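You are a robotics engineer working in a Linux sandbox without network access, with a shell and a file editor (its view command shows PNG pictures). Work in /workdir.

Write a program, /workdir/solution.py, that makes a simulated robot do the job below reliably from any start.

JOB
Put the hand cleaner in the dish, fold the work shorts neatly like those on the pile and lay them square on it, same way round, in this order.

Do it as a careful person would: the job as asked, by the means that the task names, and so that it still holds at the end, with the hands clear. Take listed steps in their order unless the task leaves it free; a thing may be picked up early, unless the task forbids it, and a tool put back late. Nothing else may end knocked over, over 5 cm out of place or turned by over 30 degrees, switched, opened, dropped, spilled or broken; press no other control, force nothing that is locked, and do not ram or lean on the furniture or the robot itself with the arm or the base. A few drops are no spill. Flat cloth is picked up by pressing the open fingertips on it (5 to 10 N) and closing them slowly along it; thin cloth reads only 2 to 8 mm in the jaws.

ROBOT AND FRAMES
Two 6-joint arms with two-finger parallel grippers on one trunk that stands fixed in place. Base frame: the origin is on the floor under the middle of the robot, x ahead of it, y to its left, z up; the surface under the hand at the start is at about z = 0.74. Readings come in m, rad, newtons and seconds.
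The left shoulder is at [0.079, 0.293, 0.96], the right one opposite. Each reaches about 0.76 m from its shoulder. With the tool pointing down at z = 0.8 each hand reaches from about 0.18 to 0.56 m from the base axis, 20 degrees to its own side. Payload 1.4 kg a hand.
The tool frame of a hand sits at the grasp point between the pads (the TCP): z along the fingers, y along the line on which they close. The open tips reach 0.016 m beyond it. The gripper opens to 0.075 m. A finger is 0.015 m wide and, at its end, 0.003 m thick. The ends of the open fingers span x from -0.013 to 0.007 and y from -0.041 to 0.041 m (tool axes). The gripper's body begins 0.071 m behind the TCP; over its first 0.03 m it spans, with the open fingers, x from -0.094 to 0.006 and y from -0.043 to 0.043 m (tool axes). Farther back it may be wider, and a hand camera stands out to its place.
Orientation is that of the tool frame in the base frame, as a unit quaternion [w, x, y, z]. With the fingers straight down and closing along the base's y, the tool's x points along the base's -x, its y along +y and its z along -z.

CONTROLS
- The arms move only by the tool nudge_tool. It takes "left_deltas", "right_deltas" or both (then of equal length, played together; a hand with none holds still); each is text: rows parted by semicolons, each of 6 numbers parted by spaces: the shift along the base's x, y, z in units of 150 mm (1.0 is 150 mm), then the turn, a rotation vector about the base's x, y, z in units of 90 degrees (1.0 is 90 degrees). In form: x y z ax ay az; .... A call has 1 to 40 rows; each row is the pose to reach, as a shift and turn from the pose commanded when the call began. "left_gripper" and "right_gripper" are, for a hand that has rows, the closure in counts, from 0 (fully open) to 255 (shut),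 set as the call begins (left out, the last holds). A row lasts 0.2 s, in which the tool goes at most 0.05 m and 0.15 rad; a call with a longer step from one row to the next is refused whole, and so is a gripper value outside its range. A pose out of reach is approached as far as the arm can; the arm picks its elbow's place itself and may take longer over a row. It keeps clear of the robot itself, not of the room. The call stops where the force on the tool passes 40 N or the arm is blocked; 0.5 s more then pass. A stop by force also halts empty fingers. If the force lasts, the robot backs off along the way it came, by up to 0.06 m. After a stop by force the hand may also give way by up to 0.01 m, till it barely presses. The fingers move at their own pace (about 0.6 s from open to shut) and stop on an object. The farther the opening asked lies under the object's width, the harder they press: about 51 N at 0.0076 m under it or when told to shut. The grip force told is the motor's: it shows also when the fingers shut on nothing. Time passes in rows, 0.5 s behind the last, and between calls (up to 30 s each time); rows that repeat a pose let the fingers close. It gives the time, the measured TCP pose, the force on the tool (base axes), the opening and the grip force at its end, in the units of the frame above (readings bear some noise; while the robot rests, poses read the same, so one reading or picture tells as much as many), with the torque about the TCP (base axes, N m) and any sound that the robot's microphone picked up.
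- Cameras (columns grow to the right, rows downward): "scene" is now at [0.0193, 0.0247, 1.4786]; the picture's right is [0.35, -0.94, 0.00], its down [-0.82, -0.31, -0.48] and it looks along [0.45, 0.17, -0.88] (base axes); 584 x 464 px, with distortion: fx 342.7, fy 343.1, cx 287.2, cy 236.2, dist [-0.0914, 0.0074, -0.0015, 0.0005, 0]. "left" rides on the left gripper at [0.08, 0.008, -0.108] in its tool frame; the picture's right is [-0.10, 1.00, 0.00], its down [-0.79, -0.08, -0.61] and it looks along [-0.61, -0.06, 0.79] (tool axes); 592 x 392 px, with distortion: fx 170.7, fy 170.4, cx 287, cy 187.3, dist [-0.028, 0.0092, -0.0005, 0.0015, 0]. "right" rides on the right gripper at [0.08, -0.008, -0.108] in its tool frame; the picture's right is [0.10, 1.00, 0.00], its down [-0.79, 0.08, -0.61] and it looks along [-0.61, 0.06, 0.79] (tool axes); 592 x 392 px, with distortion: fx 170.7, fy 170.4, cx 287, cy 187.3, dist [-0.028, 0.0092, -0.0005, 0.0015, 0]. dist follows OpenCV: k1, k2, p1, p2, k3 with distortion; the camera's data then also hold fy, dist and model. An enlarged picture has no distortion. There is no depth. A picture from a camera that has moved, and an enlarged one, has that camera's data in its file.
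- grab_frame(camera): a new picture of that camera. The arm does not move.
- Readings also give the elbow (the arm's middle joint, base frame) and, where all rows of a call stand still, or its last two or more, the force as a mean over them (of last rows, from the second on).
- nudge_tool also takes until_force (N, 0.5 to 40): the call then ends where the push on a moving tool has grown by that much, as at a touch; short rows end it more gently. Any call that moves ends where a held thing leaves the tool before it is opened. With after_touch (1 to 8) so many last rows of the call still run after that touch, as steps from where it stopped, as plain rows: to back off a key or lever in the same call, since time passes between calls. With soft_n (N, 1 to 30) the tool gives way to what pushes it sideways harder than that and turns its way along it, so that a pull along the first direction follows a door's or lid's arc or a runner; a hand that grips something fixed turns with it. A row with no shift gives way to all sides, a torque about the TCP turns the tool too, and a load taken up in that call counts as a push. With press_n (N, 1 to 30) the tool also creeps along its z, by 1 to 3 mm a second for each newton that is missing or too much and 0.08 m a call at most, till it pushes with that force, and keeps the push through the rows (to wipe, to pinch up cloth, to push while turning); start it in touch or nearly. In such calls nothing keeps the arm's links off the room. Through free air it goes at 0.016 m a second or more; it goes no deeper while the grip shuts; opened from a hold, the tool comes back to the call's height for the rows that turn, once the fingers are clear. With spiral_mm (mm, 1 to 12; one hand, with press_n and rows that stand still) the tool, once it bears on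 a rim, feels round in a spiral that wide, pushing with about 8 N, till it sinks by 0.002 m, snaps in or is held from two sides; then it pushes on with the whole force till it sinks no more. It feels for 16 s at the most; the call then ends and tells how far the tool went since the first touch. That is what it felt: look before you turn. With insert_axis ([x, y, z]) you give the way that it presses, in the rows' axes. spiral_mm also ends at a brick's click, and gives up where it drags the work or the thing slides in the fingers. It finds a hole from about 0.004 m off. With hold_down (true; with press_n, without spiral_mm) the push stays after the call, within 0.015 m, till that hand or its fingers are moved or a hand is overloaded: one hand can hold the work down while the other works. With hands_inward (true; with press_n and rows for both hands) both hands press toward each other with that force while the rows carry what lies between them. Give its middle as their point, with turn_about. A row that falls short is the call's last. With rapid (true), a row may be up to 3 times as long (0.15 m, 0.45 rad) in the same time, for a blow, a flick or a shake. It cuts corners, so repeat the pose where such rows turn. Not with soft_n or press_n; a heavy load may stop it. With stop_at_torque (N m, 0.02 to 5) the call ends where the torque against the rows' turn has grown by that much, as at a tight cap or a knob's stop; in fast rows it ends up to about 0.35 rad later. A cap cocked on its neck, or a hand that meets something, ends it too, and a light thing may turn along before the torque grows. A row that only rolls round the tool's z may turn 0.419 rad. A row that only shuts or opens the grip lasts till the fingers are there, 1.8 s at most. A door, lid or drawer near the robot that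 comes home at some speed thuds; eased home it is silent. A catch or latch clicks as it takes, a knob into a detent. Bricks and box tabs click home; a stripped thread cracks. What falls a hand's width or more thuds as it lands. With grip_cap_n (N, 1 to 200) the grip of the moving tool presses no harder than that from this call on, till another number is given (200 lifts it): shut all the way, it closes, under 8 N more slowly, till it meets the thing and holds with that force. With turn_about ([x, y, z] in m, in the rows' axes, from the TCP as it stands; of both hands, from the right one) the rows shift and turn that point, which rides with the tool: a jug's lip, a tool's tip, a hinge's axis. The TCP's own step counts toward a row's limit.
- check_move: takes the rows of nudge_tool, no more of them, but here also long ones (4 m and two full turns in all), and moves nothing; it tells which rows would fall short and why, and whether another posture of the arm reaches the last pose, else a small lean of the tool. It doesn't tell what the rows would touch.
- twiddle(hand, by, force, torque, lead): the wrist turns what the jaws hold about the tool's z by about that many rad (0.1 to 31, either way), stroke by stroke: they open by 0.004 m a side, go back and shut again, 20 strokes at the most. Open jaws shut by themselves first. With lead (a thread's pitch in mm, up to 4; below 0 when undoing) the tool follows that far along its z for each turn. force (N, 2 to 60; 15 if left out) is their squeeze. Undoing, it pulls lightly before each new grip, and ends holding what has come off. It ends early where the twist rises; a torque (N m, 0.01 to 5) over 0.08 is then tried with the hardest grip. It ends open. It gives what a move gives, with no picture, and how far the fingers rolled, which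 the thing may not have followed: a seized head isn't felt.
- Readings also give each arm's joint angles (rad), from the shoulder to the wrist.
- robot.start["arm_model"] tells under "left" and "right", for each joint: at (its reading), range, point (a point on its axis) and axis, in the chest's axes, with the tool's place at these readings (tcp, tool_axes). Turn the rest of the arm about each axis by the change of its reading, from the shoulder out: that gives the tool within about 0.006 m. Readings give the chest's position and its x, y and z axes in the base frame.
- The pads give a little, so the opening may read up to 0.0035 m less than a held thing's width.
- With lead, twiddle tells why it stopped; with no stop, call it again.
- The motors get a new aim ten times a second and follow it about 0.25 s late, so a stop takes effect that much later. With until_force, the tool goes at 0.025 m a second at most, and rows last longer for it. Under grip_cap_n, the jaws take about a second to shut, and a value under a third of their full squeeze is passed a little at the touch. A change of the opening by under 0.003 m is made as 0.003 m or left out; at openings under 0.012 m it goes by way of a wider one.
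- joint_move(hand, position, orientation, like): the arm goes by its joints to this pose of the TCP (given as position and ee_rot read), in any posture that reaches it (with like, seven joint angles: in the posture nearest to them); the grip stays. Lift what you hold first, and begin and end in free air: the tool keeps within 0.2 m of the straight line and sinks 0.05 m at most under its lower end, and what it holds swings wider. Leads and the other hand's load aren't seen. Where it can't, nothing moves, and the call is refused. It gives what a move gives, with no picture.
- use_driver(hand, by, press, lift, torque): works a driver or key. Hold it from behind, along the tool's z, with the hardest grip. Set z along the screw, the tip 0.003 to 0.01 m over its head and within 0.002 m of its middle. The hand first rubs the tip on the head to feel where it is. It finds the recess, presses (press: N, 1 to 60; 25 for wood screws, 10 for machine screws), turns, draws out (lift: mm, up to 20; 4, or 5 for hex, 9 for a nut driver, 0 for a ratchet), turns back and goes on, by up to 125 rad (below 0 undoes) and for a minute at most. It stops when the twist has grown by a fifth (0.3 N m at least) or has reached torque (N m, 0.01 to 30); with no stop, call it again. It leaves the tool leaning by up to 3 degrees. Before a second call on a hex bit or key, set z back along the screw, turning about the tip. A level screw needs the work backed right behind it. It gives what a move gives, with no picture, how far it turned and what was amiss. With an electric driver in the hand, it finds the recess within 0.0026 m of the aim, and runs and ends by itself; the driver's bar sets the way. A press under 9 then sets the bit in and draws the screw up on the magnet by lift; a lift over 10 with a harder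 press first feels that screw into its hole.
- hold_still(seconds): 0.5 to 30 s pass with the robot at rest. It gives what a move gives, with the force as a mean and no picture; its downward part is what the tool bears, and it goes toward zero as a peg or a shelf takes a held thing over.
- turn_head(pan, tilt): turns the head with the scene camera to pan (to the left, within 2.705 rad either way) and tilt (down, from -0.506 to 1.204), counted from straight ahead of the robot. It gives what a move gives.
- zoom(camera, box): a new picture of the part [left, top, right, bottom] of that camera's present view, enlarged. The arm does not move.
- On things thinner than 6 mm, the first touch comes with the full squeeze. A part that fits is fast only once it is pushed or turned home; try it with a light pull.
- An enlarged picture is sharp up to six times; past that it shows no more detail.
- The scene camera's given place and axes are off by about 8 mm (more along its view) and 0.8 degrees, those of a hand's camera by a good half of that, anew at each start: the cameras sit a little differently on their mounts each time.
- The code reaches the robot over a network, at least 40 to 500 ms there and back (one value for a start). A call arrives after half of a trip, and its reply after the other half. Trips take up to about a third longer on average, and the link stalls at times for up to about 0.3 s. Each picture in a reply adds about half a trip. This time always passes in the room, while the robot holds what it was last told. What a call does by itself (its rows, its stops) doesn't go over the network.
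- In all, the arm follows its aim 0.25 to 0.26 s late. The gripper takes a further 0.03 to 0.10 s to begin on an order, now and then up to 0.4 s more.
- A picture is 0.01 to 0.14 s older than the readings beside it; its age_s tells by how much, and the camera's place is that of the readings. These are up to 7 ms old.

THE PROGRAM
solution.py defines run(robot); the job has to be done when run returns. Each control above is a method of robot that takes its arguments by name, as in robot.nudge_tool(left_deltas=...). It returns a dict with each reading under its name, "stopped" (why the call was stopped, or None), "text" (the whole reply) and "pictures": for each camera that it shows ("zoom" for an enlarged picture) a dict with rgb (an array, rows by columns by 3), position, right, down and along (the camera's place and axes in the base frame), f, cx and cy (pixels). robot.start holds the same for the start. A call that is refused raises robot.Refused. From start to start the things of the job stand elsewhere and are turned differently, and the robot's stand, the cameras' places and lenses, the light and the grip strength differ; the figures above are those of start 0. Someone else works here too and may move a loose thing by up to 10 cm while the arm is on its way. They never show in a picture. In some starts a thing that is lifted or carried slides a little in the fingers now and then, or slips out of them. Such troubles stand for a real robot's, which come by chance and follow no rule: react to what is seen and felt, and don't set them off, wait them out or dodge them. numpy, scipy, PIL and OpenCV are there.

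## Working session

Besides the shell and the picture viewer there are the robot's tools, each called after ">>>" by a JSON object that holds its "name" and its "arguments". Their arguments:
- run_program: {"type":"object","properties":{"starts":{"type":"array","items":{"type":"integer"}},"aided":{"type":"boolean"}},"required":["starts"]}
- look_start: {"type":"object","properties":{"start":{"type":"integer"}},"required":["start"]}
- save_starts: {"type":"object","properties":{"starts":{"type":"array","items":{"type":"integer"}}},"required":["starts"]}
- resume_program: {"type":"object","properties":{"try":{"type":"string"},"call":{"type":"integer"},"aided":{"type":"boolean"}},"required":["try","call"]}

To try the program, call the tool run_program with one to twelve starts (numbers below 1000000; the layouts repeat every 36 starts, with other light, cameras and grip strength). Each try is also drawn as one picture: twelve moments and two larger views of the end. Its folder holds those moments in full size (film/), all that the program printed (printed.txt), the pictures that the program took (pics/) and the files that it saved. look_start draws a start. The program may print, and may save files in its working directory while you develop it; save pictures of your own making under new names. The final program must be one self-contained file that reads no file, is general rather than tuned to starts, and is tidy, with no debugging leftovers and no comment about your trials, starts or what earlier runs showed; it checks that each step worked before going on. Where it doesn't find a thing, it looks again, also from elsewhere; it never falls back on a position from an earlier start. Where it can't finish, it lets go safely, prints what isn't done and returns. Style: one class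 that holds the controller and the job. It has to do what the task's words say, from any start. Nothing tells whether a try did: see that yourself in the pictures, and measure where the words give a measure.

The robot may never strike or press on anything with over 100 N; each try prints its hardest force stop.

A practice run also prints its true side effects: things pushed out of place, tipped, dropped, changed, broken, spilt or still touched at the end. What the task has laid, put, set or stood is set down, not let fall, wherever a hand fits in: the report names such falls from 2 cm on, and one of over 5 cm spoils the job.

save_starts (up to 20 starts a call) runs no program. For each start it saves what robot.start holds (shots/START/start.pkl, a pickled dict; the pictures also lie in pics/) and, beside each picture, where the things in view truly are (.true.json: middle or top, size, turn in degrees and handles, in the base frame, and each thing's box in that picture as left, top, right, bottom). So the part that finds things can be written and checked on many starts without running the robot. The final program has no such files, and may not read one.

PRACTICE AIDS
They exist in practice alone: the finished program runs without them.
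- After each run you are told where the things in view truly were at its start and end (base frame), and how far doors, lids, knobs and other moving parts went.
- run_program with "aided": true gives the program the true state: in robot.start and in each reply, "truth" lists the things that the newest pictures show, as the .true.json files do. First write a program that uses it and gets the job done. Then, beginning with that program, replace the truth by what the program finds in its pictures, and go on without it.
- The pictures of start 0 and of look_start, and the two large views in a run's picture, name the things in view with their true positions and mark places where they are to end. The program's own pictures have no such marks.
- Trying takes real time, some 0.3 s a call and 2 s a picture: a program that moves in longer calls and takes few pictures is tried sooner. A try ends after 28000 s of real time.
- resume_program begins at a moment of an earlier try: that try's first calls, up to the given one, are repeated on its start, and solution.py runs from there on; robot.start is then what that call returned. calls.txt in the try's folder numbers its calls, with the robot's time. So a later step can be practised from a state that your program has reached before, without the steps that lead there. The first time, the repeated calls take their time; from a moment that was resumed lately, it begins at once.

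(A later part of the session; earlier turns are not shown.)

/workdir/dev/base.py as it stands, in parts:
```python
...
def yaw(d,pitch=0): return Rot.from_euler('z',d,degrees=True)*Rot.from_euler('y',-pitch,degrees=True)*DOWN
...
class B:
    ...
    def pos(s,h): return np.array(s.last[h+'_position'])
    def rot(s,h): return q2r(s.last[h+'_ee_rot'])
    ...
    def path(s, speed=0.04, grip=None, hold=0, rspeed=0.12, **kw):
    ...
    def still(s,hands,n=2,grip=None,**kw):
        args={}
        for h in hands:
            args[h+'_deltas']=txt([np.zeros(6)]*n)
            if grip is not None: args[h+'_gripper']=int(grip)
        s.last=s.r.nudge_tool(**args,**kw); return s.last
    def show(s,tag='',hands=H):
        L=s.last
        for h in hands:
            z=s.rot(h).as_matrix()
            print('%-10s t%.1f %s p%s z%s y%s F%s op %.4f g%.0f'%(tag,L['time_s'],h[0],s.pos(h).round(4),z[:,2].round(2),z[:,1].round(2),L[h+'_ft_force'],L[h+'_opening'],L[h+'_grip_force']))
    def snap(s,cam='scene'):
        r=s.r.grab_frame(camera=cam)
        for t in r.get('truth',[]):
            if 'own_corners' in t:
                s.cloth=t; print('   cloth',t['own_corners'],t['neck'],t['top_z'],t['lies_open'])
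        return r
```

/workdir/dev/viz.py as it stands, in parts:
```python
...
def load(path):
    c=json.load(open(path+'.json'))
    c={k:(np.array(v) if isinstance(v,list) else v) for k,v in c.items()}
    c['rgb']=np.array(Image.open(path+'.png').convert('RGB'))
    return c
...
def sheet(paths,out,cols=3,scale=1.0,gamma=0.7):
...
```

View /workdir/pics/a.png

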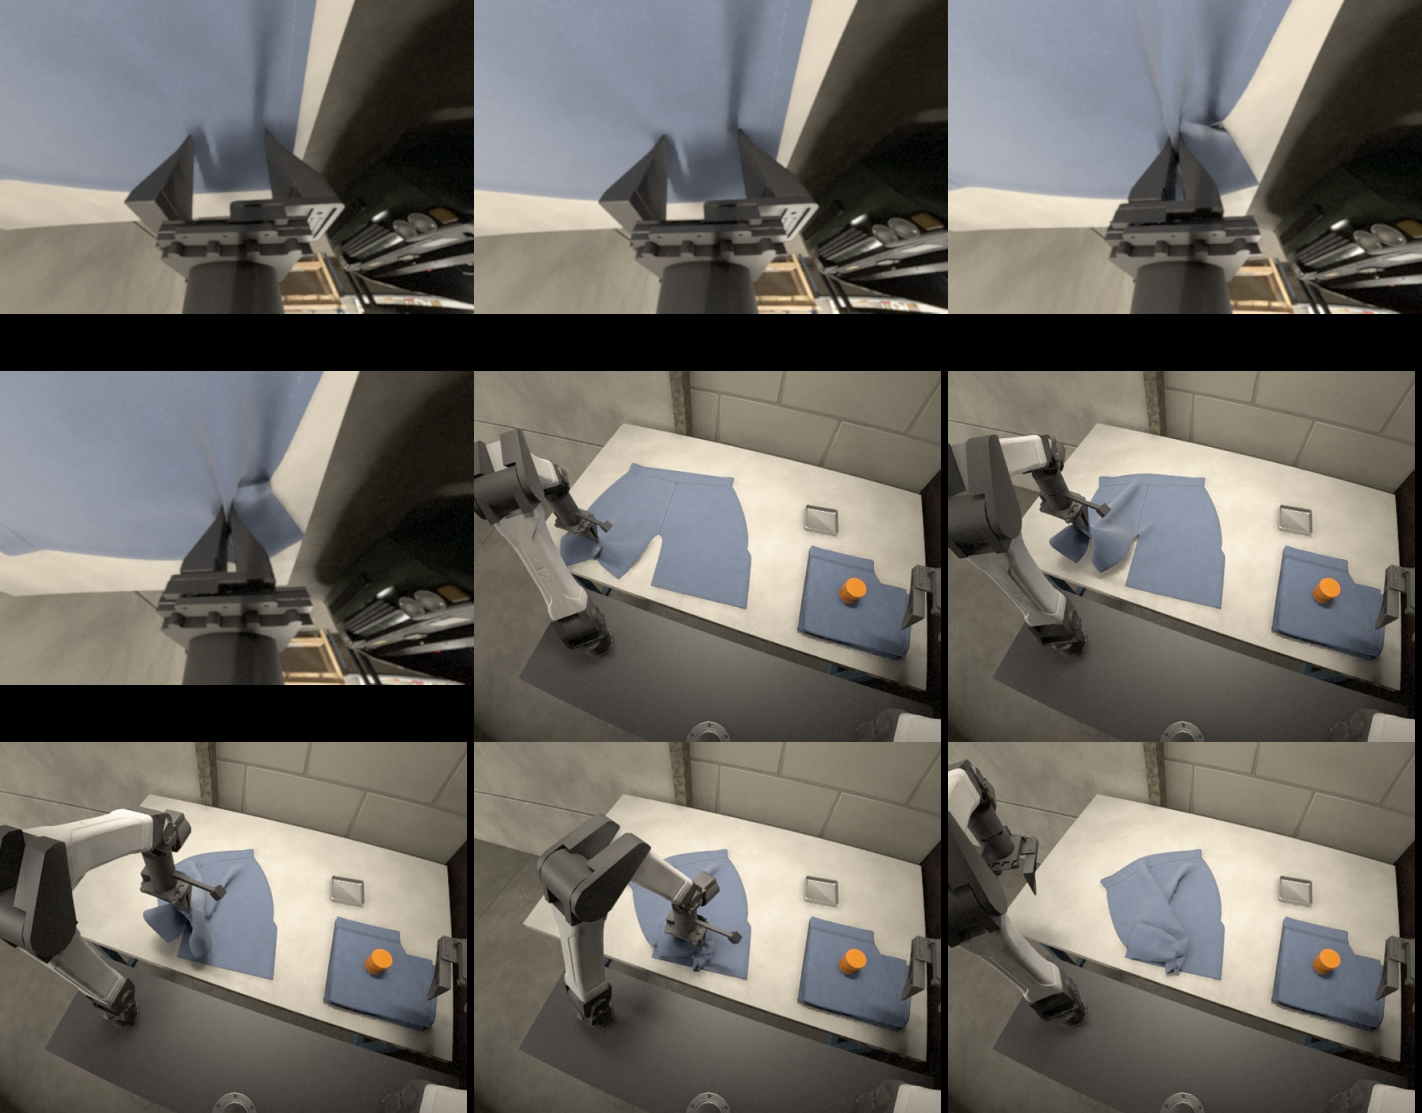

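```bash
cd /workdir; which gcc g++ cc clang tcc as ld rustc go; python3 --version; python3 -c "
import pkgutil; print(sorted(m.name for m in pkgutil.iter_modules() if 'site-packages' in str(m.module_finder) or 'dist-packages' in str(m.module_finder)))"
cat > dev/kin.py <<'EOF'
import numpy as np, pickle
from scipy.spatial.transform import Rotation as Rot
from scipy.optimize import least_squares
S=pickle.load(open('/workdir/shots/0/start.pkl','rb'))
J=[0,1,3,4,5,6]
def rod(a,t):
    K=np.array([[0,-a[2],a[1]],[a[2],0,-a[0]],[-a[1],a[0],0]]); return np.eye(3)+np.sin(t)*K+(1-np.cos(t))*K@K
class Arm:
    def __init__(s,h,S=S):
        m=S['arm_model'][h]; c=np.array(S['chest position'])
        s.at=np.array(m['at'])[J]; s.rng=np.array(m['range'])[J]; s.pt=np.array(m['point'])[J]+c
        s.ax=np.array(m['axis'])[J]; s.ax/=np.linalg.norm(s.ax,axis=1)[:,None]
        s.tcp=np.array(m['tcp'])+c; s.R=Rot.from_matrix(np.array(m['tool_axes']).T).as_matrix()
    def fk(s,q,full=False):
        R=np.eye(3); t=np.zeros(3); P=[];A=[]
        for i in range(6):
            P.append(R@s.pt[i]+t); A.append(R@s.ax[i])
            Ri=rod(s.ax[i],q[i]-s.at[i]); t=t+R@(s.pt[i]-Ri@s.pt[i]); R=R@Ri
        return (R@s.tcp+t,R@s.R,np.array(P),np.array(A)) if full else (R@s.tcp+t,R@s.R)
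    def ik(s,p,Rt,q=None,it=60,margin=0.03):
        q=s.at.copy() if q is None else q.copy()
        for k in range(it):
            x,R,P,A=s.fk(q,True)
            E=Rt@R.T; w=0.5*np.array([E[2,1]-E[1,2],E[0,2]-E[2,0],E[1,0]-E[0,1]]); sn=np.linalg.norm(w); ang=np.arctan2(sn,(np.trace(E)-1)/2)
            e=np.r_[p-x,0.2*w*ang/max(sn,1e-9)]
            if np.linalg.norm(e)<2e-4: break
            Jm=np.r_[np.cross(A,x-P).T,0.2*A.T]
            dq=np.linalg.solve(Jm.T@Jm+1e-4*np.eye(6),Jm.T@e)
            dq*=min(1,0.4/np.abs(dq).max())
            q=np.clip(q+dq,s.rng[:,0]+margin,s.rng[:,1]-margin)
        return q,np.linalg.norm(e)
EOF
cat > /tmp/r.py <<'EOF'
import sys; sys.path.insert(0,'dev')
from kin import *; from base import yaw
a=Arm('left')
print(a.fk(np.array([-0.888, 0.218, 1.552, 1.365, 1.576, -0.274]))[0])
print('heading rel. radial / pitch -> max radial (fingertip on the table)')
for psi in (0,20,40,60,80,100,115,130,150):
    row=[]
    for th in (-45,-30,-15,0,15,25,35,45):
        R=yaw(psi,th).as_matrix(); best=[];q=None
        for r in np.arange(0.14,0.75,0.01):
            p=np.array([0.06+r,0.3,0.743])-0.016*R[:,2]
            q,e=a.ik(p,R,q if best else None)
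            if e<1e-3: best.append(r)
        row.append('%.2f-%.2f'%(min(best),max(best)) if best else '    -    ')
    print(psi,row)
EOF
python3 /tmp/r.py
```

```text
Python 3.13.15
['OpenGL', 'PIL', 'absl', 'etils', 'fsspec', 'glfw', 'importlib_resources', 'mujoco', 'numpy', 'scipy', 'typing_extensions', 'zipp']
[0.2319373  0.53178768 0.98760022]
heading rel. radial / pitch -> max radial (fingertip on the table)
0 ['0.14-0.26', '0.14-0.34', '0.14-0.42', '0.14-0.49', '0.14-0.55', '0.18-0.60', '0.23-0.64', '0.27-0.68']
20 ['0.14-0.27', '0.14-0.35', '0.14-0.42', '0.14-0.49', '0.14-0.55', '0.17-0.60', '0.22-0.64', '0.25-0.67']
40 ['0.14-0.30', '0.14-0.38', '0.14-0.44', '0.14-0.50', '0.14-0.55', '0.16-0.58', '0.18-0.62', '0.20-0.65']
60 ['0.14-0.36', '0.14-0.42', '0.14-0.47', '0.14-0.51', '0.14-0.54', '0.14-0.56', '0.14-0.58', '0.14-0.60']
80 ['0.14-0.44', '0.14-0.48', '0.14-0.50', '0.14-0.52', '0.14-0.53', '0.14-0.54', '0.14-0.54', '0.19-0.54']
100 ['0.14-0.53', '0.14-0.54', '0.14-0.54', '0.14-0.54', '0.14-0.53', '0.14-0.51', '0.30-0.50', '    -    ']
115 ['0.14-0.59', '0.14-0.58', '0.14-0.57', '0.14-0.55', '0.32-0.52', '    -    ', '    -    ', '    -    ']
130 ['0.14-0.42', '0.14-0.41', '0.15-0.32', '0.14-0.16', '    -    ', '    -    ', '    -    ', '    -    ']
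150 ['0.14-0.23', '    -    ', '    -    ', '    -    ', '    -    ', '    -    ', '    -    ', '    -    ']which: no gcc in (/usr/local/sbin:/usr/local/bin:/usr/sbin:/usr/bin:/sbin:/bin)
which: no g++ in (/usr/local/sbin:/usr/local/bin:/usr/sbin:/usr/bin:/sbin:/bin)
which: no cc in (/usr/local/sbin:/usr/local/bin:/usr/sbin:/usr/bin:/sbin:/bin)
which: no clang in (/usr/local/sbin:/usr/local/bin:/usr/sbin:/usr/bin:/sbin:/bin)
which: no tcc in (/usr/local/sbin:/usr/local/bin:/usr/sbin:/usr/bin:/sbin:/bin)
which: no as in (/usr/local/sbin:/usr/local/bin:/usr/sbin:/usr/bin:/sbin:/bin)
which: no ld in (/usr/local/sbin:/usr/local/bin:/usr/sbin:/usr/bin:/sbin:/bin)
which: no rustc in (/usr/local/sbin:/usr/local/bin:/usr/sbin:/usr/bin:/sbin:/bin)
which: no go in (/usr/local/sbin:/usr/local/bin:/usr/sbin:/usr/bin:/sbin:/bin)
```

```bash
cd /workdir; cat >> dev/base.py <<'EOF'
    def frame(s):
        c=np.array(s.cloth['own_corners'])[:,:2]; h=(c[0]+c[1])/2; w=(c[2]+c[3])/2
        e=(w-h)/np.linalg.norm(w-h); n=np.array([-e[1],e[0]])
        return (lambda u,v,z=0.743: np.r_[h+u*e+v*n,z]), np.degrees(np.arctan2(e[1],e[0]))
    def tips(s,grip=None,speed=0.04,hold=0,rspeed=0.12,until_force=None,**tg):
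        a={h:[(np.array(p)-0.016*R.as_matrix()[:,2],R) for p,R in (v if isinstance(v,list) else [v])] for h,v in tg.items()}
        kw={'until_force':until_force} if until_force else {}
        return s.path(grip=grip,speed=speed,hold=hold,rspeed=rspeed,**a,**kw)
    def tip(s,h): return s.pos(h)+0.016*s.rot(h).as_matrix()[:,2]
    def touch(s,opening=0.075,press=7,**tg):
        g=255*(1-opening/0.075)
        s.tips(grip=g,**{h:[(p+[0,0,0.08],R),(p+[0,0,0.025],R)] for h,(p,R) in tg.items()})
        s.tips(**{h:(p+[0,0,0.012],R) for h,(p,R) in tg.items()})
        s.tips(speed=0.006,**{h:(p+[0,0,0.0],R) for h,(p,R) in tg.items()})
        s.show('near',list(tg))
        s.still(list(tg),6,press_n=press,insert_axis=[0,0,-1]); s.show('press',list(tg))
    def pinch(s,opening=0.075,press=7,cap=60,**tg):
        s.touch(opening,press,**tg)
        s.still(list(tg),3,grip=255,press_n=press,insert_axis=[0,0,-1],grip_cap_n=cap); s.show('shut',list(tg))
    def park(s):
        s.tips(**{h:(s.tip(h)*[1,1,0]+[0,0,0.9],s.rot(h)) for h in H if s.tip(h)[2]<0.89} or {'left':(s.tip('left'),s.rot('left'))})
        s.tips(left=([0.22,0.55,0.98],yaw(40)),right=([0.26,-0.36,0.96],yaw(0)))
EOF
cat dev/base.py > solution.py; cat >> solution.py <<'EOF'
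def expA(b):
    P,a=b.frame()
    Rl=yaw(a,32); Rr=yaw(a,0)
    b.pinch(left=(P(0.455,0),Rl),right=(P(0.09,0),Rr))
    b.snap('right'); b.snap()
    pl,pr=b.tip('left'),b.tip('right'); n=(P(0,1)-P(0,0)); up=np.array([0,0,1.])
    b.tips(speed=0.015,left=(pl+0.08*up,Rl),right=(pr+0.08*up,Rr)); b.show('lift'); b.snap()
    b.tips(speed=0.025,left=(pl+0.3*up-0.15*n+[-0.03,0,0],Rl),right=(pr+0.3*up-0.15*n+[-0.01,0,0],Rr)); b.show('lift'); b.snap()
    b.tips(speed=0.02,left=(pl+0.02*up+0.05*n,Rl),right=(pr+0.02*up+0.05*n,Rr)); b.show('laid'); b.snap()
    b.still(H,3,grip=200)
    b.tips(speed=0.02,left=(pl+0.07*up+0.06*n,Rl),right=(pr+0.07*up+0.06*n,Rr))
    b.park(); b.snap()
def expB(b):
    P,a=b.frame()
    b.touch(press=6,left=(P(0.25,0.0),yaw(a-45)))
    b.snap()
    p=b.pos('left')
    b.path(left=[(p,yaw(a+45))],rspeed=0.06,press_n=6); b.show('turn',['left']); b.snap()
    b.tips(left=(b.tip('left')+[0,0,0.05],b.rot('left')))
    b.snap()
    P,a=b.frame()
    b.touch(press=6,left=(P(0.2,0.12),yaw(0)))
    b.path(left=[(b.pos('left')+[-0.05,0.1,0],None)],speed=0.015,press_n=6); b.show('drag',['left']); b.snap()
    b.park(); b.snap()
def expC(b):
    P,a=b.frame()
    Rl=yaw(a+90,0); Rr=yaw(a-90,0)
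    Rl=yaw(a-90,0); Rr=yaw(a+90,0)
    b.pinch(opening=0.05,left=(P(0.215,0.25),Rl),right=(P(0.215,-0.25),Rr))
    b.snap()
    pl,pr=b.tip('left'),b.tip('right'); e=(P(1,0)-P(0,0)); up=np.array([0,0,1.])
    b.tips(speed=0.025,left=(pl+0.27*up+0.05*e,Rl),right=(pr+0.27*up+0.05*e,Rr)); b.show('lift'); b.snap()
    T=Rot.from_rotvec(np.radians(-40)*(P(0,1)-P(0,0)))
    b.tips(speed=0.02,left=(pl+0.02*up-0.17*e,Rl),right=(pr+0.02*up-0.17*e,Rr)); b.show('laid'); b.snap()
    b.still(H,3,grip=200)
    b.tips(speed=0.02,left=(pl+0.07*up-0.18*e,Rl),right=(pr+0.07*up-0.18*e,Rr))
    b.park(); b.snap()
    P,a=b.frame()
    p=(pl+pr)/2-0.08*e+0.12*(P(0,1)-P(0,0)); p[2]=0.747
    b.pinch(opening=0.06,left=(p,yaw(0)))
    b.tips(speed=0.02,left=(p+0.12*up,yaw(0))); b.show('lift2',['left']); b.snap(); b.snap('left')
def run(robot):
    b=B(robot)
    k={0.324:expA,0.3493:expB,0.3116:expC}[robot.start['left_position'][0]]
    robot.turn_head(pan=0.3,tilt=1.1)
    b.snap()
    k(b)
EOF
cat > dev/s.py <<'EOF'
import sys,glob; sys.path.insert(0,'/workdir/dev')
from viz import *
d=sorted(glob.glob('/workdir/runs/%s*'%sys.argv[1]))[-1]
ps=[p for p in sorted(glob.glob(d+'/pics/*.png')) if '/000_' not in p]
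sel=sys.argv[2] if len(sys.argv)>2 else ':'
ps=eval('ps[%s]'%sel) if ':' in sel else [ps[int(i)] for i in sel.split(',')]
print([p.split('/')[-1] for p in ps])
sheet(ps,'/workdir/pics/%s.png'%(sys.argv[5] if len(sys.argv)>5 else 'a'),int(sys.argv[3]) if len(sys.argv)>3 else 3,float(sys.argv[4]) if len(sys.argv)>4 else 0.7)
EOF
```

```text
(no output)
```

>>> {"name": "run_program", "arguments": {"starts": [7,0,2], "aided": true}}

```text
start 7: the program ran to its end; ended at 21 s after 20 calls; force stops 0; side effects: none; picture: runs/006_start7/film.png
truly, at the start (base frame, m): hand cleaner middle [0.321, -0.297, 0.798], turned -94.0 degrees; dish top [0.625, -0.252, 0.744], turned -127.0 degrees; blue work shorts middle [0.418, 0.19, 0.743], its own corners (two of the hem, then the upper outer ends) [[0.164, 0.494, 0.746], [0.197, -0.139, 0.746], [0.67, 0.004, 0.747], [0.649, 0.397, 0.751]], the middle of its top edge [0.66, 0.202, 0.742], 100% lying open; folded blue shorts middle [0.322, -0.341, 0.764], turned -93.0 degrees; folded blue shorts middle [0.302, -0.339, 0.748], turned -95.0 degrees; dish middle [0.625, -0.252, 0.75], turned -127.0 degrees
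truly, at the end (base frame, m): hand cleaner middle [0.321, -0.297, 0.798], turned -94.0 degrees; dish top [0.625, -0.252, 0.744], turned -127.0 degrees; blue work shorts middle [0.418, 0.19, 0.743], its own corners (two of the hem, then the upper outer ends) [[0.164, 0.494, 0.746], [0.197, -0.139, 0.746], [0.67, 0.004, 0.747], [0.649, 0.397, 0.751]], the middle of its top edge [0.66, 0.202, 0.742], 100% lying open; folded blue shorts middle [0.322, -0.341, 0.764], turned -93.0 degrees; folded blue shorts middle [0.302, -0.339, 0.748], turned -95.0 degrees; dish middle [0.625, -0.252, 0.75], turned -127.0 degrees
   cloth [[0.164, 0.494, 0.746], [0.197, -0.139, 0.746], [0.67, 0.004, 0.747], [0.649, 0.397, 0.751]] [0.66, 0.202, 0.742] 0.758 1.0
near       t7.0 l p[0.6058 0.187  0.8089] z[ 0.5   0.02 -0.87] y[-0.05  1.   -0.  ] F[-2.5, -0.4, 1.1] op 0.0749 g0
near       t7.0 r p[0.278  0.1694 0.8076] z[ 0.02  0.04 -1.  ] y[-0.05  1.    0.04] F[-1.7, -2.7, 0.7] op 0.0749 g0
press      t8.8 l p[0.6081 0.1872 0.7919] z[ 0.5   0.02 -0.86] y[-0.05  1.   -0.  ] F[1.2, -0.1, 0.9] op 0.0749 g0
press      t8.8 r p[0.2744 0.1634 0.7792] z[-0.    0.01 -1.  ] y[-0.05  1.    0.01] F[1.7, 2.2, 1.0] op 0.0749 g0
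shut       t10.5 l p[0.6088 0.188  0.7855] z[ 0.51  0.02 -0.86] y[-0.05  1.   -0.01] F[-0.7, -0.5, 2.1] op 0.0000 g42
shut       t10.5 r p[0.2749 0.1649 0.7748] z[ 0.01  0.01 -1.  ] y[-0.05  1.    0.01] F[0.6, 3.3, 0.4] op 0.0000 g44
   cloth [[0.164, 0.494, 0.746], [0.197, -0.139, 0.746], [0.67, 0.004, 0.747], [0.649, 0.397, 0.751]] [0.66, 0.202, 0.742] 0.758 1.0
   cloth [[0.164, 0.494, 0.746], [0.197, -0.139, 0.746], [0.67, 0.004, 0.747], [0.649, 0.397, 0.751]] [0.66, 0.202, 0.742] 0.758 1.0
lift       t12.0 l p[0.6013 0.1902 0.802 ] z[ 0.49  0.03 -0.87] y[-0.04  1.    0.  ] F[-0.3, 0.1, -2.1] op 0.0000 g41
lift       t12.0 r p[0.2739 0.1626 0.8005] z[ 0.    0.01 -1.  ] y[-0.05  1.    0.01] F[1.7, 2.2, -1.9] op 0.0000 g45
   cloth [[0.164, 0.494, 0.746], [0.197, -0.139, 0.746], [0.67, 0.004, 0.747], [0.649, 0.397, 0.751]] [0.66, 0.202, 0.742] 0.758 1.0
lift       t13.2 l p[0.6027 0.1697 0.8449] z[ 0.49  0.03 -0.87] y[-0.04  1.    0.01] F[9.0, -2.8, -1.5] op 0.0000 g41
lift       t13.2 r p[0.2738 0.1549 0.8351] z[ 0.02  0.03 -1.  ] y[-0.05  1.    0.03] F[-1.3, -1.0, -0.7] op 0.0000 g45
   cloth [[0.164, 0.494, 0.746], [0.197, -0.139, 0.746], [0.67, 0.004, 0.747], [0.649, 0.397, 0.751]] [0.66, 0.202, 0.742] 0.758 1.0
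laid       t14.3 l p[0.6057 0.1925 0.842 ] z[ 0.51  0.04 -0.86] y[-0.07  1.    0.01] F[5.2, 0.6, 0.5] op 0.0000 g42
laid       t14.3 r p[0.2678 0.1509 0.8152] z[-0.02 -0.03 -1.  ] y[-0.05  1.   -0.03] F[-1.2, -0.2, -0.7] op 0.0000 g44
   cloth [[0.164, 0.494, 0.746], [0.197, -0.139, 0.746], [0.67, 0.004, 0.747], [0.649, 0.397, 0.751]] [0.66, 0.202, 0.742] 0.758 1.0
   cloth [[0.164, 0.494, 0.746], [0.197, -0.139, 0.746], [0.67, 0.004, 0.747], [0.649, 0.397, 0.751]] [0.66, 0.202, 0.742] 0.758 1.0

start 0: the program ran to its end; ended at 28 s after 20 calls; force stops 0; side effects: none; picture: runs/006_start0/film.png
truly, at the start (base frame, m): hand cleaner middle [0.409, -0.25, 0.798], turned -87.0 degrees; dish top [0.661, -0.146, 0.744], turned -82.0 degrees; blue work shorts middle [0.5, 0.342, 0.743], its own corners (two of the hem, then the upper outer ends) [[0.238, 0.639, 0.746], [0.288, 0.007, 0.746], [0.756, 0.163, 0.747], [0.725, 0.554, 0.751]], the middle of its top edge [0.741, 0.361, 0.742], 100% lying open; folded blue shorts middle [0.416, -0.293, 0.764], turned -86.0 degrees; folded blue shorts middle [0.397, -0.294, 0.748], turned -88.0 degrees; dish middle [0.661, -0.146, 0.75], turned -82.0 degrees
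truly, at the end (base frame, m): hand cleaner middle [0.409, -0.25, 0.798], turned -87.0 degrees; dish top [0.661, -0.146, 0.744], turned -82.0 degrees; blue work shorts middle [0.481, 0.402, 0.742], its own corners (two of the hem, then the upper outer ends) [[0.199, 0.671, 0.736], [0.296, 0.059, 0.744], [0.744, 0.238, 0.745], [0.69, 0.629, 0.75]], the middle of its top edge [0.718, 0.435, 0.742], 100% lying open; folded blue shorts middle [0.416, -0.293, 0.764], turned -86.0 degrees; folded blue shorts middle [0.397, -0.294, 0.748], turned -88.0 degrees
   cloth [[0.238, 0.639, 0.746], [0.288, 0.007, 0.746], [0.756, 0.163, 0.747], [0.725, 0.554, 0.751]] [0.741, 0.361, 0.742] 0.759 1.0
near       t5.7 l p[0.512  0.3415 0.7598] z[-0. -0. -1.] y[ 0.65  0.76 -0.  ] F[-6.0, -1.2, 1.6] op 0.0751 g0
press      t7.5 l p[0.5121 0.3417 0.7574] z[-0. -0. -1.] y[ 0.65  0.76 -0.  ] F[-2.1, -0.2, 6.3] op 0.0751 g0
   cloth [[0.238, 0.64, 0.745], [0.288, 0.007, 0.745], [0.757, 0.162, 0.746], [0.725, 0.555, 0.75]] [0.741, 0.361, 0.742] 0.757 1.0
turn       t13.9 l p[0.5041 0.3304 0.7587] z[-0.03 -0.06 -1.  ] y[-0.73  0.68 -0.02] F[-5.9, -1.1, 10.9] op 0.0748 g0
   cloth [[0.234, 0.593, 0.745], [0.297, 0.04, 0.744], [0.767, 0.163, 0.745], [0.724, 0.555, 0.75]] [0.746, 0.361, 0.742] 0.758 0.97
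   cloth [[0.234, 0.593, 0.745], [0.296, 0.04, 0.743], [0.767, 0.163, 0.745], [0.724, 0.555, 0.75]] [0.746, 0.361, 0.742] 0.758 0.97
near       t19.6 l p[0.4541 0.4534 0.7604] z[ 0.  0. -1.] y[-0.  1.  0.] F[-3.0, 1.2, 3.3] op 0.0751 g0
press      t21.4 l p[0.4541 0.4538 0.7585] z[ 0.  0. -1.] y[0. 1. 0.] F[-1.3, -0.3, 5.6] op 0.0748 g0
drag       t23.6 l p[0.4132 0.5396 0.7576] z[ 0.02 -0.02 -1.  ] y[ 0.01  1.   -0.02] F[-0.9, -4.6, 8.3] op 0.0751 g0
   cloth [[0.199, 0.671, 0.736], [0.296, 0.059, 0.745], [0.744, 0.238, 0.745], [0.69, 0.629, 0.75]] [0.718, 0.436, 0.742] 0.757 1.0
   cloth [[0.199, 0.671, 0.736], [0.296, 0.059, 0.744], [0.744, 0.238, 0.745], [0.69, 0.629, 0.75]] [0.718, 0.435, 0.742] 0.757 1.0

start 2: the program ran to its end; ended at 40 s after 25 calls; force stops 0; side effects: work shorts is still touched; picture: runs/006_start2/film.png
truly, at the start (base frame, m): hand cleaner middle [0.371, -0.301, 0.798], turned -89.0 degrees; dish top [0.72, -0.162, 0.744], turned -78.0 degrees; blue work shorts middle [0.468, 0.24, 0.743], its own corners (two of the hem, then the upper outer ends) [[0.214, 0.544, 0.746], [0.247, -0.089, 0.746], [0.72, 0.054, 0.747], [0.699, 0.447, 0.751]], the middle of its top edge [0.71, 0.252, 0.742], 100% lying open; folded blue shorts middle [0.376, -0.344, 0.764], turned -88.0 degrees; folded blue shorts middle [0.356, -0.347, 0.748], turned -90.0 degrees
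truly, at the end (base frame, m): hand cleaner middle [0.371, -0.301, 0.798], turned -89.0 degrees; dish top [0.72, -0.162, 0.744], turned -78.0 degrees; blue work shorts middle [0.364, 0.258, 0.764], its own corners (two of the hem, then the upper outer ends) [[0.306, 0.579, 0.745], [0.293, -0.076, 0.745], [0.545, 0.104, 0.745], [0.421, 0.459, 0.741]], the middle of its top edge [0.514, 0.301, 0.742], 52% lying open; folded blue shorts middle [0.376, -0.344, 0.764], turned -88.0 degrees; folded blue shorts middle [0.356, -0.347, 0.748], turned -90.0 degrees
4, 0.747], [0.699, 0.447, 0.751]] [0.71, 0.252, 0.742] 0.758 1.0
near       t6.7 l p[0.4316 0.4865 0.7592] z[-0.01 -0.   -1.  ] y[ 1.    0.05 -0.01] F[-3.1, -0.8, 1.6] op 0.0499 g0
near       t6.7 r p[ 0.4584 -0.0112  0.7617] z[ 0.01  0.   -1.  ] y[-1.   -0.05 -0.01] F[7.4, 6.1, 4.3] op 0.0499 g0
press      t8.5 l p[0.4317 0.4868 0.7549] z[-0.01 -0.   -1.  ] y[ 1.    0.05 -0.01] F[-3.5, -1.7, 6.0] op 0.0499 g0
press      t8.5 r p[ 0.4585 -0.0112  0.7609] z[ 0.01 -0.01 -1.  ] y[-1.   -0.06 -0.01] F[5.0, 3.7, 5.7] op 0.0499 g0
shut       t11.6 l p[0.4351 0.4892 0.7539] z[ 0.    0.01 -1.  ] y[1.   0.05 0.  ] F[-4.1, -1.7, 8.9] op 0.0035 g60
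shut       t11.6 r p[ 0.4618 -0.0093  0.7599] z[ 0.03 -0.   -1.  ] y[-1.   -0.05 -0.03] F[-4.1, -2.9, 9.1] op 0.0033 g60
   cloth [[0.249, 0.567, 0.744], [0.271, -0.1, 0.744], [0.712, 0.049, 0.745], [0.698, 0.444, 0.75]] [0.706, 0.248, 0.742] 0.757 0.99
lift       t13.1 l p[0.4465 0.4859 0.8203] z[-0.03 -0.02 -1.  ] y[ 1.    0.04 -0.03] F[-1.9, -0.4, -2.7] op 0.0035 g60
lift       t13.1 r p[ 0.4697 -0.0066  0.8144] z[ 0.01  0.   -1.  ] y[-1.   -0.06 -0.01] F[-6.0, -2.8, 0.7] op 0.0033 g60
   cloth [[0.297, 0.587, 0.744], [0.296, -0.103, 0.744], [0.703, 0.05, 0.745], [0.692, 0.445, 0.749]] [0.698, 0.249, 0.742] 0.82 0.92
laid       t15.7 l p[0.2891 0.4789 0.788 ] z[ 0.01 -0.01 -1.  ] y[1.   0.05 0.01] F[3.4, 0.1, -2.5] op 0.0035 g60
laid       t15.7 r p[ 0.2989 -0.0178  0.776 ] z[-0.  0. -1.] y[-1.   -0.05 -0.  ] F[4.4, 4.9, -1.4] op 0.0033 g60
   cloth [[0.301, 0.583, 0.746], [0.287, -0.102, 0.744], [0.55, 0.037, 0.745], [0.546, 0.432, 0.749]] [0.549, 0.237, 0.742] 0.789 0.62
   cloth [[0.301, 0.583, 0.745], [0.287, -0.102, 0.744], [0.551, 0.037, 0.745], [0.547, 0.432, 0.749]] [0.549, 0.237, 0.742] 0.77 0.62
near       t29.8 l p[0.3727 0.356  0.7633] z[ 0.01  0.   -1.  ] y[-0.  1.  0.] F[0.1, 0.3, 2.6] op 0.0598 g0
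press      t31.6 l p[0.3742 0.356  0.7586] z[ 0.02  0.   -1.  ] y[-0.  1.  0.] F[-0.7, 0.1, 8.2] op 0.0598 g0
shut       t37.6 l p[0.3752 0.3523 0.7576] z[ 0.02 -0.01 -1.  ] y[ 0.    1.   -0.01] F[-2.1, -0.3, 10.2] op 0.0044 g16
lift2      t39.5 l p[0.3627 0.3523 0.8602] z[-0.04 -0.01 -1.  ] y[-0.    1.   -0.01] F[0.3, -0.8, -4.0] op 0.0044 g15
   cloth [[0.306, 0.579, 0.745], [0.293, -0.076, 0.745], [0.545, 0.104, 0.745], [0.421, 0.459, 0.741]] [0.514, 0.301, 0.742] 0.861 0.52
   cloth [[0.306, 0.579, 0.745], [0.293, -0.076, 0.745], [0.545, 0.104, 0.745], [0.421, 0.459, 0.741]] [0.514, 0.301, 0.742] 0.861 0.52
```

```bash
cd /workdir; ls -l --time-style=full-iso runs | tail -3
```

```text
drwxr-xr-x 4 agent agent 4096 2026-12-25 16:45:55.393272723 +0000 006_start0
drwxr-xr-x 4 agent agent 4096 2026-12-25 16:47:19.945276290 +0000 006_start2
drwxr-xr-x 4 agent agent 4096 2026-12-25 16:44:29.781269112 +0000 006_start7
```

```bash
cd /workdir; cat runs/006_start7/calls.txt | head -12; python3 dev/s.py 006_start2 1: 4 0.6
```

```text
1 1.1 s turn_head
2 1.2 s grab_frame
3 3.7 s nudge_tool
4 4.7 s nudge_tool
5 7.0 s nudge_tool
6 8.8 s nudge_tool
7 10.5 s nudge_tool
8 10.6 s grab_frame
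9 10.7 s grab_frame
10 12.0 s nudge_tool
11 12.1 s grab_frame
12 13.2 s nudge_tool
['009_scene.png', '011_scene.png', '013_scene.png', '019_scene.png', '028_scene.png', '029_left.png']
```

View /workdir/pics/a.png

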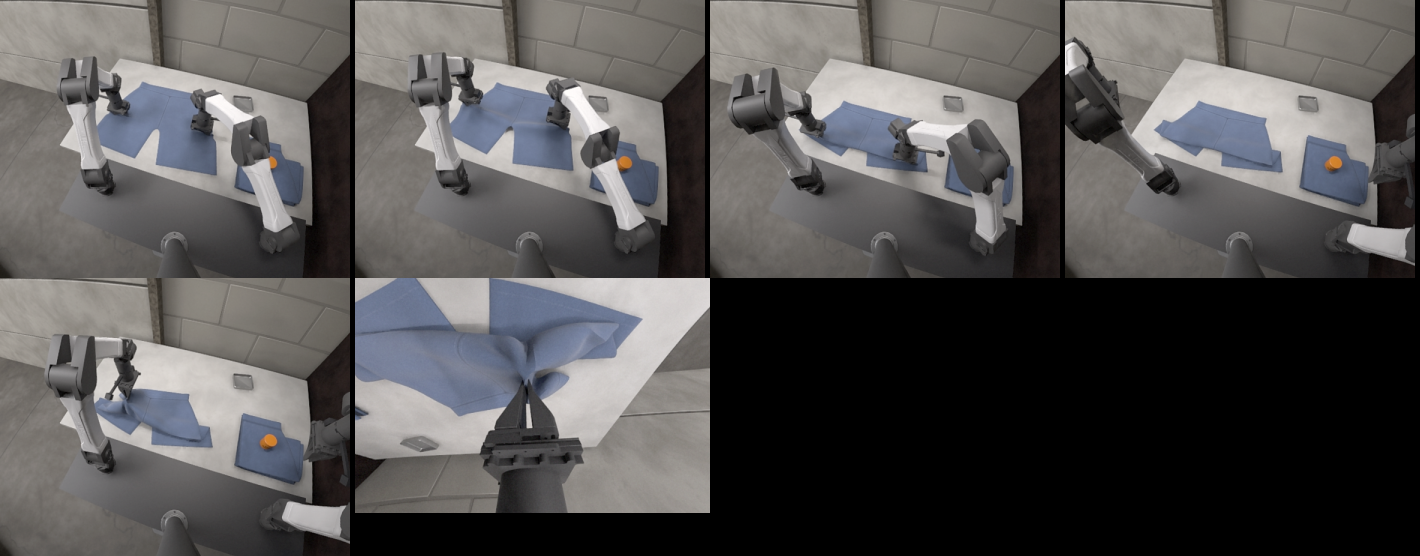

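```bash
cd /workdir; cat > dev/base.py <<'EOF'
import numpy as np, cv2, time, pickle
from scipy.spatial.transform import Rotation as Rot
H=('left','right'); UP=np.array([0,0,1.])
def rod(a,t):
    K=np.array([[0,-a[2],a[1]],[a[2],0,-a[0]],[-a[1],a[0],0]]); return np.eye(3)+np.sin(t)*K+(1-np.cos(t))*K@K
def q2r(q): return Rot.from_quat([q[1],q[2],q[3],q[0]]).as_matrix()
def att(heading,pitch=0,lean=0):
    return Rot.from_euler('ZXY',[heading,lean,-pitch],degrees=True).as_matrix()@np.diag([-1.,1,-1])
def rv(R): return Rot.from_matrix(R).as_rotvec()
def txt(rows): return '; '.join(' '.join('%.5f'%v for v in r) for r in rows)
def proj(c,P):
    d=np.asarray(P,float)-c['position']
    z=np.maximum(d@c['along'],1e-3); x=np.clip(d@c['right']/z,-2.2,2.2); y=np.clip(d@c['down']/z,-2.2,2.2)
    if 'dist' in c:
        k1,k2,p1,p2,k3=c['dist']; r2=x*x+y*y; g=1+k1*r2+k2*r2**2+k3*r2**3
        x,y=x*g+2*p1*x*y+p2*(r2+2*x*x), y*g+p1*(r2+2*y*y)+2*p2*x*y
    return np.stack([c['f']*x+c['cx'], c.get('fy',c['f'])*y+c['cy']],-1)
def blue_at(c,P):
    uv=proj(c,P).astype(np.float32)
    im=cv2.remap(c['rgb'].astype(np.float32),uv[...,0],uv[...,1],cv2.INTER_LINEAR)
    return (im[...,2]-im[...,0])/(im[...,2]+im[...,0]+20)
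J=[0,1,3,4,5,6]
class Arm:
    def __init__(s,h,S):
        m=S['arm_model'][h]; c=np.array(S['chest position'])
        s.at=np.array(m['at'])[J]; s.rng=np.array(m['range'])[J]; s.pt=np.array(m['point'])[J]+c
        s.ax=np.array(m['axis'])[J]; s.ax/=np.linalg.norm(s.ax,axis=1)[:,None]
        s.tcp=np.array(m['tcp'])+c; s.R=Rot.from_matrix(np.array(m['tool_axes']).T).as_matrix()
    def fk(s,q):
        R=np.eye(3); t=np.zeros(3); P=[];A=[]
        for i in range(6):
            P.append(R@s.pt[i]+t); A.append(R@s.ax[i])
            Ri=rod(s.ax[i],q[i]-s.at[i]); t=t+R@(s.pt[i]-Ri@s.pt[i]); R=R@Ri
        return R@s.tcp+t,R@s.R,np.array(P),np.array(A)
    def ik(s,p,Rt,q=None,it=40):
        q=s.at.copy() if q is None else q.copy()
        lo=s.rng[:,0]+0.04; hi=s.rng[:,1]-0.04; hi[2]=2.85
        for k in range(it):
            x,R,P,A=s.fk(q)
            E=Rt@R.T; w=0.5*np.array([E[2,1]-E[1,2],E[0,2]-E[2,0],E[1,0]-E[0,1]]); sn=np.linalg.norm(w); ang=np.arctan2(sn,(np.trace(E)-1)/2)
            e=np.r_[p-x,0.2*w*ang/max(sn,1e-9)]
            if np.linalg.norm(e)<3e-4: break
            Jm=np.r_[np.cross(A,x-P).T,0.2*A.T]
            dq=np.linalg.solve(Jm.T@Jm+1e-4*np.eye(6),Jm.T@e)
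            dq*=min(1,0.4/np.abs(dq).max())
            q=np.clip(q+dq,lo,hi)
        return q,np.linalg.norm(e)
STD=('time_s','left_','right_','chest','head pan','left joints','right joints','hardest press','stops so far')
class B:
    def __init__(s, robot):
        s.r=robot; s.last=robot.start
        S=robot.start if 'arm_model' in robot.start else pickle.load(open('/workdir/shots/0/start.pkl','rb'))
        s.arm={h:Arm(h,S) for h in H}
    def pos(s,h): return np.array(s.last[h+'_position'])
    def rot(s,h): return q2r(s.last[h+'_ee_rot'])
    def tip(s,h): return s.pos(h)+0.016*s.rot(h)[:,2]
    def ok(s,h,p,R): return s.arm[h].ik(np.array(p)-0.016*R[:,2],R)[1]<1e-3
    def fit(s,h,p,heading,pitch=0,lean=0,top=75):
        for d in range(0,100,3):
            for t in (pitch+d,pitch-d):
                if abs(t)<=top and s.ok(h,p,att(heading,t,lean)): return (np.array(p,float),att(heading,t,lean))
        print('   UNREACHABLE',h,np.round(p,3),heading); return (np.array(p,float),att(heading,pitch,lean))
    def call(s,**a):
        s.last=s.r.nudge_tool(**a)
        for l in s.last['text'].split('\n'):
            if not l.startswith(STD): print('   !',l[:200])
        return s.last
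    def go(s, speed=0.04, grip=None, hold=0, rspeed=0.12, **kw):
        tg={h:kw.pop(h) for h in H if h in kw}
        tg={h:(v if isinstance(v,list) else [v]) for h,v in tg.items()}
        K=len(next(iter(tg.values())))
        W={h:[(s.tip(h),s.rot(h))]+[(np.array(p,float),R if R is not None else s.rot(h)) for p,R in tg[h]] for h in tg}
        rows={h:[] for h in tg}
        for k in range(K):
            n=1
            for h in tg:
                (p0,R0),(p,R)=W[h][k],W[h][k+1]
                n=max(n,int(np.ceil(np.linalg.norm(p-p0)/speed)),int(np.ceil(np.linalg.norm(rv(R@R0.T))/rspeed)))
            for h in tg:
                (p0,R0),(p,R)=W[h][k],W[h][k+1]
                w=rv(R@R0.T)
                for t in np.arange(1,n+1)/n:
                    Rt=Rot.from_rotvec(w*t).as_matrix()@R0
                    rows[h].append((p0+(p-p0)*t-0.016*Rt[:,2],Rt))
        for h in tg: rows[h]+=[rows[h][-1]]*hold
        N=len(rows[next(iter(tg))]); ref={h:(s.pos(h),s.rot(h)) for h in tg}
        for i in range(0,N,40):
            args={}
            for h in tg:
                p0,R0=ref[h]
                args[h+'_deltas']=txt([np.r_[(p-p0)/0.15,rv(R@R0.T)/(np.pi/2)] for p,R in rows[h][i:i+40]])
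                ref[h]=rows[h][min(i+40,N)-1]
                if grip is not None: args[h+'_gripper']=int(255*(1-grip/0.075))
            if s.call(**args,**kw)['stopped']: break
        return s.last
    def still(s,hands,n=2,grip=None,**kw):
        args={}
        for h in hands:
            args[h+'_deltas']=txt([np.zeros(6)]*n)
            if grip is not None: args[h+'_gripper']=int(255*(1-grip/0.075))
        return s.call(**args,**kw)
    def show(s,tag='',hands=H):
        L=s.last
        print('%-7s t%.0f '%(tag,L['time_s'])+' | '.join('%s %s z%s F%s op%.1f g%.0f'%(h[0],(s.tip(h)*1000).round().astype(int),s.rot(h)[:,2].round(2),np.round(L[h+'_ft_force']).astype(int),L[h+'_opening']*1000,L[h+'_grip_force']) for h in hands))
    def snap(s,cam='scene',say=False):
        r=s.r.grab_frame(camera=cam)
        for t in r.get('truth',[]):
            if 'own_corners' in t:
                s.cloth=t
                if say: print('   cloth',(np.array(t['own_corners']+[t['neck']])*1000).astype(int).tolist(),t['top_z'],t['lies_open'])
        return r['pictures'][cam]
    def frame(s):
        c=np.array(s.cloth['own_corners'])[:,:2]; h=(c[0]+c[1])/2; w=(c[2]+c[3])/2
        e=(w-h)/np.linalg.norm(w-h); n=np.array([-e[1],e[0]])
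        return (lambda u,v,z=0.743: np.r_[h+u*e+v*n,z]), np.degrees(np.arctan2(e[1],e[0]))
    def hover(s,opening=0.075,**tg):
        s.go(grip=opening,**{h:[(p+0.06*UP,R),(p+0.02*UP,R)] for h,(p,R) in tg.items()})
        s.go(**{h:(p+0.015*UP,R) for h,(p,R) in tg.items()})
    def press(s,press=7,**tg):
        s.go(speed=0.008,**tg)
        s.still(list(tg),5,press_n=press,insert_axis=[0,0,-1]); s.show('press',list(tg))
    def shut(s,hands,press=7,cap=60):
        s.still(hands,3,grip=0,press_n=press,insert_axis=[0,0,-1],grip_cap_n=cap); s.show('shut',hands)
    def pinch(s,opening=0.075,press=7,cap=60,**tg):
        s.hover(opening,**tg); s.press(press,**tg); s.shut(list(tg),press,cap)
    def park(s):
        s.go(left=[(s.tip('left')*[0.9,1,0]+0.86*UP,None),([0.22,0.55,0.98],att(40))],right=[(s.tip('right')*[0.9,1,0]+0.86*UP,None),([0.26,-0.36,0.96],att(0))])
def unit(a): return np.array([np.cos(np.radians(a)),np.sin(np.radians(a)),0])
EOF
cat dev/base.py > solution.py; cat >> solution.py <<'EOF'
def run(robot):
    b=B(robot)
    robot.turn_head(pan=0.3,tilt=1.1)
    b.snap(say=True)
    P,a=b.frame(); e,n=unit(a),unit(a+90)
    L=b.fit('left',P(0.455,0,0.8),a,20); L=(P(0.455,0),L[1])
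    R=b.fit('right',P(0.07,0,0.8),a,0); R=(P(0.07,0),R[1])
    b.hover(left=L,right=R); b.show('hover')
    c=b.snap('right')
    v=np.arange(-0.06,0.06,0.001)
    bl=blue_at(c,np.array([[b.tip('right')*[1,1,0]+0.742*UP+du*e+x*n for x in v] for du in (-0.03,-0.02,-0.01)]))
    gap=[v[r<0.03] for r in bl]; print([(g.min().round(3),g.max().round(3)) for g in gap])
    off=np.mean([(g.min()+g.max())/2 for g in gap])
    R=(b.tip('right')*[1,1,0]+0.743*UP+off*n,R[1])
    b.press(left=L,right=R); b.snap('right')
    b.shut(H); b.snap('right'); b.snap()
    pl,pr=b.tip('left'),b.tip('right')
    def mv(hem,al,z,lean=0,d=0.385,**k):
        hem=np.array([hem[0],hem[1],z])
        b.go(left=b.fit('left',hem+d*unit(al),al,25,lean),right=b.fit('right',hem,al,0,lean),**k)
    b.go(speed=0.02,left=(pl+0.06*UP,None),right=(pr+0.06*UP,None)); b.show('lift'); b.snap(); b.snap('right')
    mv([0.26,-0.02],15,1.06,speed=0.025); b.show('hang'); b.snap()
    mv([0.26,0.06],12,0.92,speed=0.025); b.snap()
    mv([0.27,0.21],12,0.76,speed=0.02,lean=-25); b.show('laid'); b.snap()
    b.still(H,3,grip=0.02)
    b.go(speed=0.02,**{h:(b.tip(h)-0.06*b.rot(h)[:,2],None) for h in H})
    b.park(); b.snap(say=True)
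EOF
```

```text
(no output)
```

>>> {"name": "run_program", "arguments": {"starts": [7], "aided": true}}

```text
start 7: the program ran to its end; ended at 21 s after 24 calls; force stops 0; side effects: none; picture: runs/007_start7/film.png
truly, at the start (base frame, m): hand cleaner middle [0.321, -0.297, 0.798], turned -94.0 degrees; dish top [0.625, -0.252, 0.744], turned -127.0 degrees; blue work shorts middle [0.418, 0.19, 0.743], its own corners (two of the hem, then the upper outer ends) [[0.164, 0.494, 0.746], [0.197, -0.139, 0.746], [0.67, 0.004, 0.747], [0.649, 0.397, 0.751]], the middle of its top edge [0.66, 0.202, 0.742], 100% lying open; folded blue shorts middle [0.322, -0.341, 0.764], turned -93.0 degrees; folded blue shorts middle [0.302, -0.339, 0.748], turned -95.0 degrees; dish middle [0.625, -0.252, 0.75], turned -127.0 degrees
truly, at the end (base frame, m): hand cleaner middle [0.321, -0.297, 0.798], turned -94.0 degrees; dish top [0.625, -0.252, 0.744], turned -127.0 degrees; blue work shorts middle [0.418, 0.19, 0.743], its own corners (two of the hem, then the upper outer ends) [[0.164, 0.494, 0.746], [0.197, -0.139, 0.746], [0.67, 0.004, 0.747], [0.649, 0.397, 0.751]], the middle of its top edge [0.66, 0.202, 0.742], 100% lying open; folded blue shorts middle [0.322, -0.341, 0.764], turned -93.0 degrees; folded blue shorts middle [0.302, -0.339, 0.748], turned -95.0 degrees
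earm leant on something, up to 9 N
   ! left hand out of reach, approached as far as the arm can: row 1 (row 1: the arm would meet the other arm; short by 0.023 m and 0.017 rad)
   ! right hand out of reach, approached as far as the arm can: row 1 (row 1: the arm would meet the other arm; short by 0.02 m and 0.017 rad)
   ! the right forearm leant on something, up to 6 N
hover   t5 l [596 185 828] z[ 0.36  0.01 -0.93] F[1 1 1] op74.9 g0 | r [265 123 810] z[ 0.06 -0.04 -1.  ] F[ 0 -4  0] op74.9 g0
[(np.float64(-0.003), np.float64(0.057)), (np.float64(-0.002), np.float64(0.055)), (np.float64(-0.001), np.float64(0.054))]
   ! left hand out of reach, approached as far as the arm can: row 3 (row 3: the arm would meet the other arm; short by 0.005 m and 0.0 rad)
   ! the right forearm leant on something, up to 7 N
   ! the left upper arm leant on something, up to 8 N
press   t8 l [606 188 799] z[ 0.37  0.02 -0.93] F[0 1 2] op74.9 g0 | r [273 136 788] z[ 0.09  0.01 -1.  ] F[4 3 1] op74.9 g0
shut    t10 l [605 188 791] z[ 0.36  0.01 -0.93] F[-1  1  2] op0.0 g40 | r [271 139 782] z[ 0.1   0.01 -1.  ] F[3 1 2] op0.0 g45
   ! right hand out of reach, approached as far as the arm can: row 2 (row 2: the arm would meet the other arm; short by 0.018 m and 0.0 rad)
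lift    t11 l [602 189 817] z[ 0.34  0.02 -0.94] F[-5  1 -1] op0.0 g40 | r [264 131 785] z[ 0.08 -0.02 -1.  ] F[ 0 -4 -2] op0.0 g44
   ! right hand out of reach, approached as far as the arm can: row 1 (row 1: the arm would meet the other arm; short by 0.003 m and 0.0 rad)
hang    t12 l [602 182 828] z[ 0.38  0.03 -0.93] F[2 0 0] op0.0 g40 | r [261 121 802] z[ 0.09 -0.02 -1.  ] F[ 8 11 -2] op0.0 g44
   ! right hand out of reach, approached as far as the arm can: row 1 (row 1: the arm would meet the other arm; short by 0.017 m and 0.017 rad)
   ! the left upper arm leant on something, up to 5 N
   ! right hand out of reach, approached as far as the arm can: row 1 (row 1: the arm would meet the other arm; short by 0.007 m and 0.07 rad)
   ! the left upper arm leant on something, up to 5 N
laid    t15 l [612 182 835] z[ 0.43  0.01 -0.9 ] F[ 1 -1  0] op0.0 g39 | r [262 123 807] z[ 0.13 -0.03 -0.99] F[ 5  6 -2] op0.0 g44
   ! right hand out of reach, approached as far as the arm can: row 3 (row 3: the arm would meet the other arm; short by 0.012 m and 0.0 rad)
   ! the left upper arm leant on something, up to 4 N
   cloth [[164, 494, 746], [197, -139, 746], [670, 4, 747], [649, 397, 751], [660, 202, 742]] 0.758 1.0
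```

```bash
cd /workdir; python3 dev/s.py "" 2: 3 0.75
```

```text
['009_right.png', '011_right.png', '012_scene.png', '014_scene.png', '015_right.png', '017_scene.png', '019_scene.png', '021_scene.png', '026_scene.png']
```

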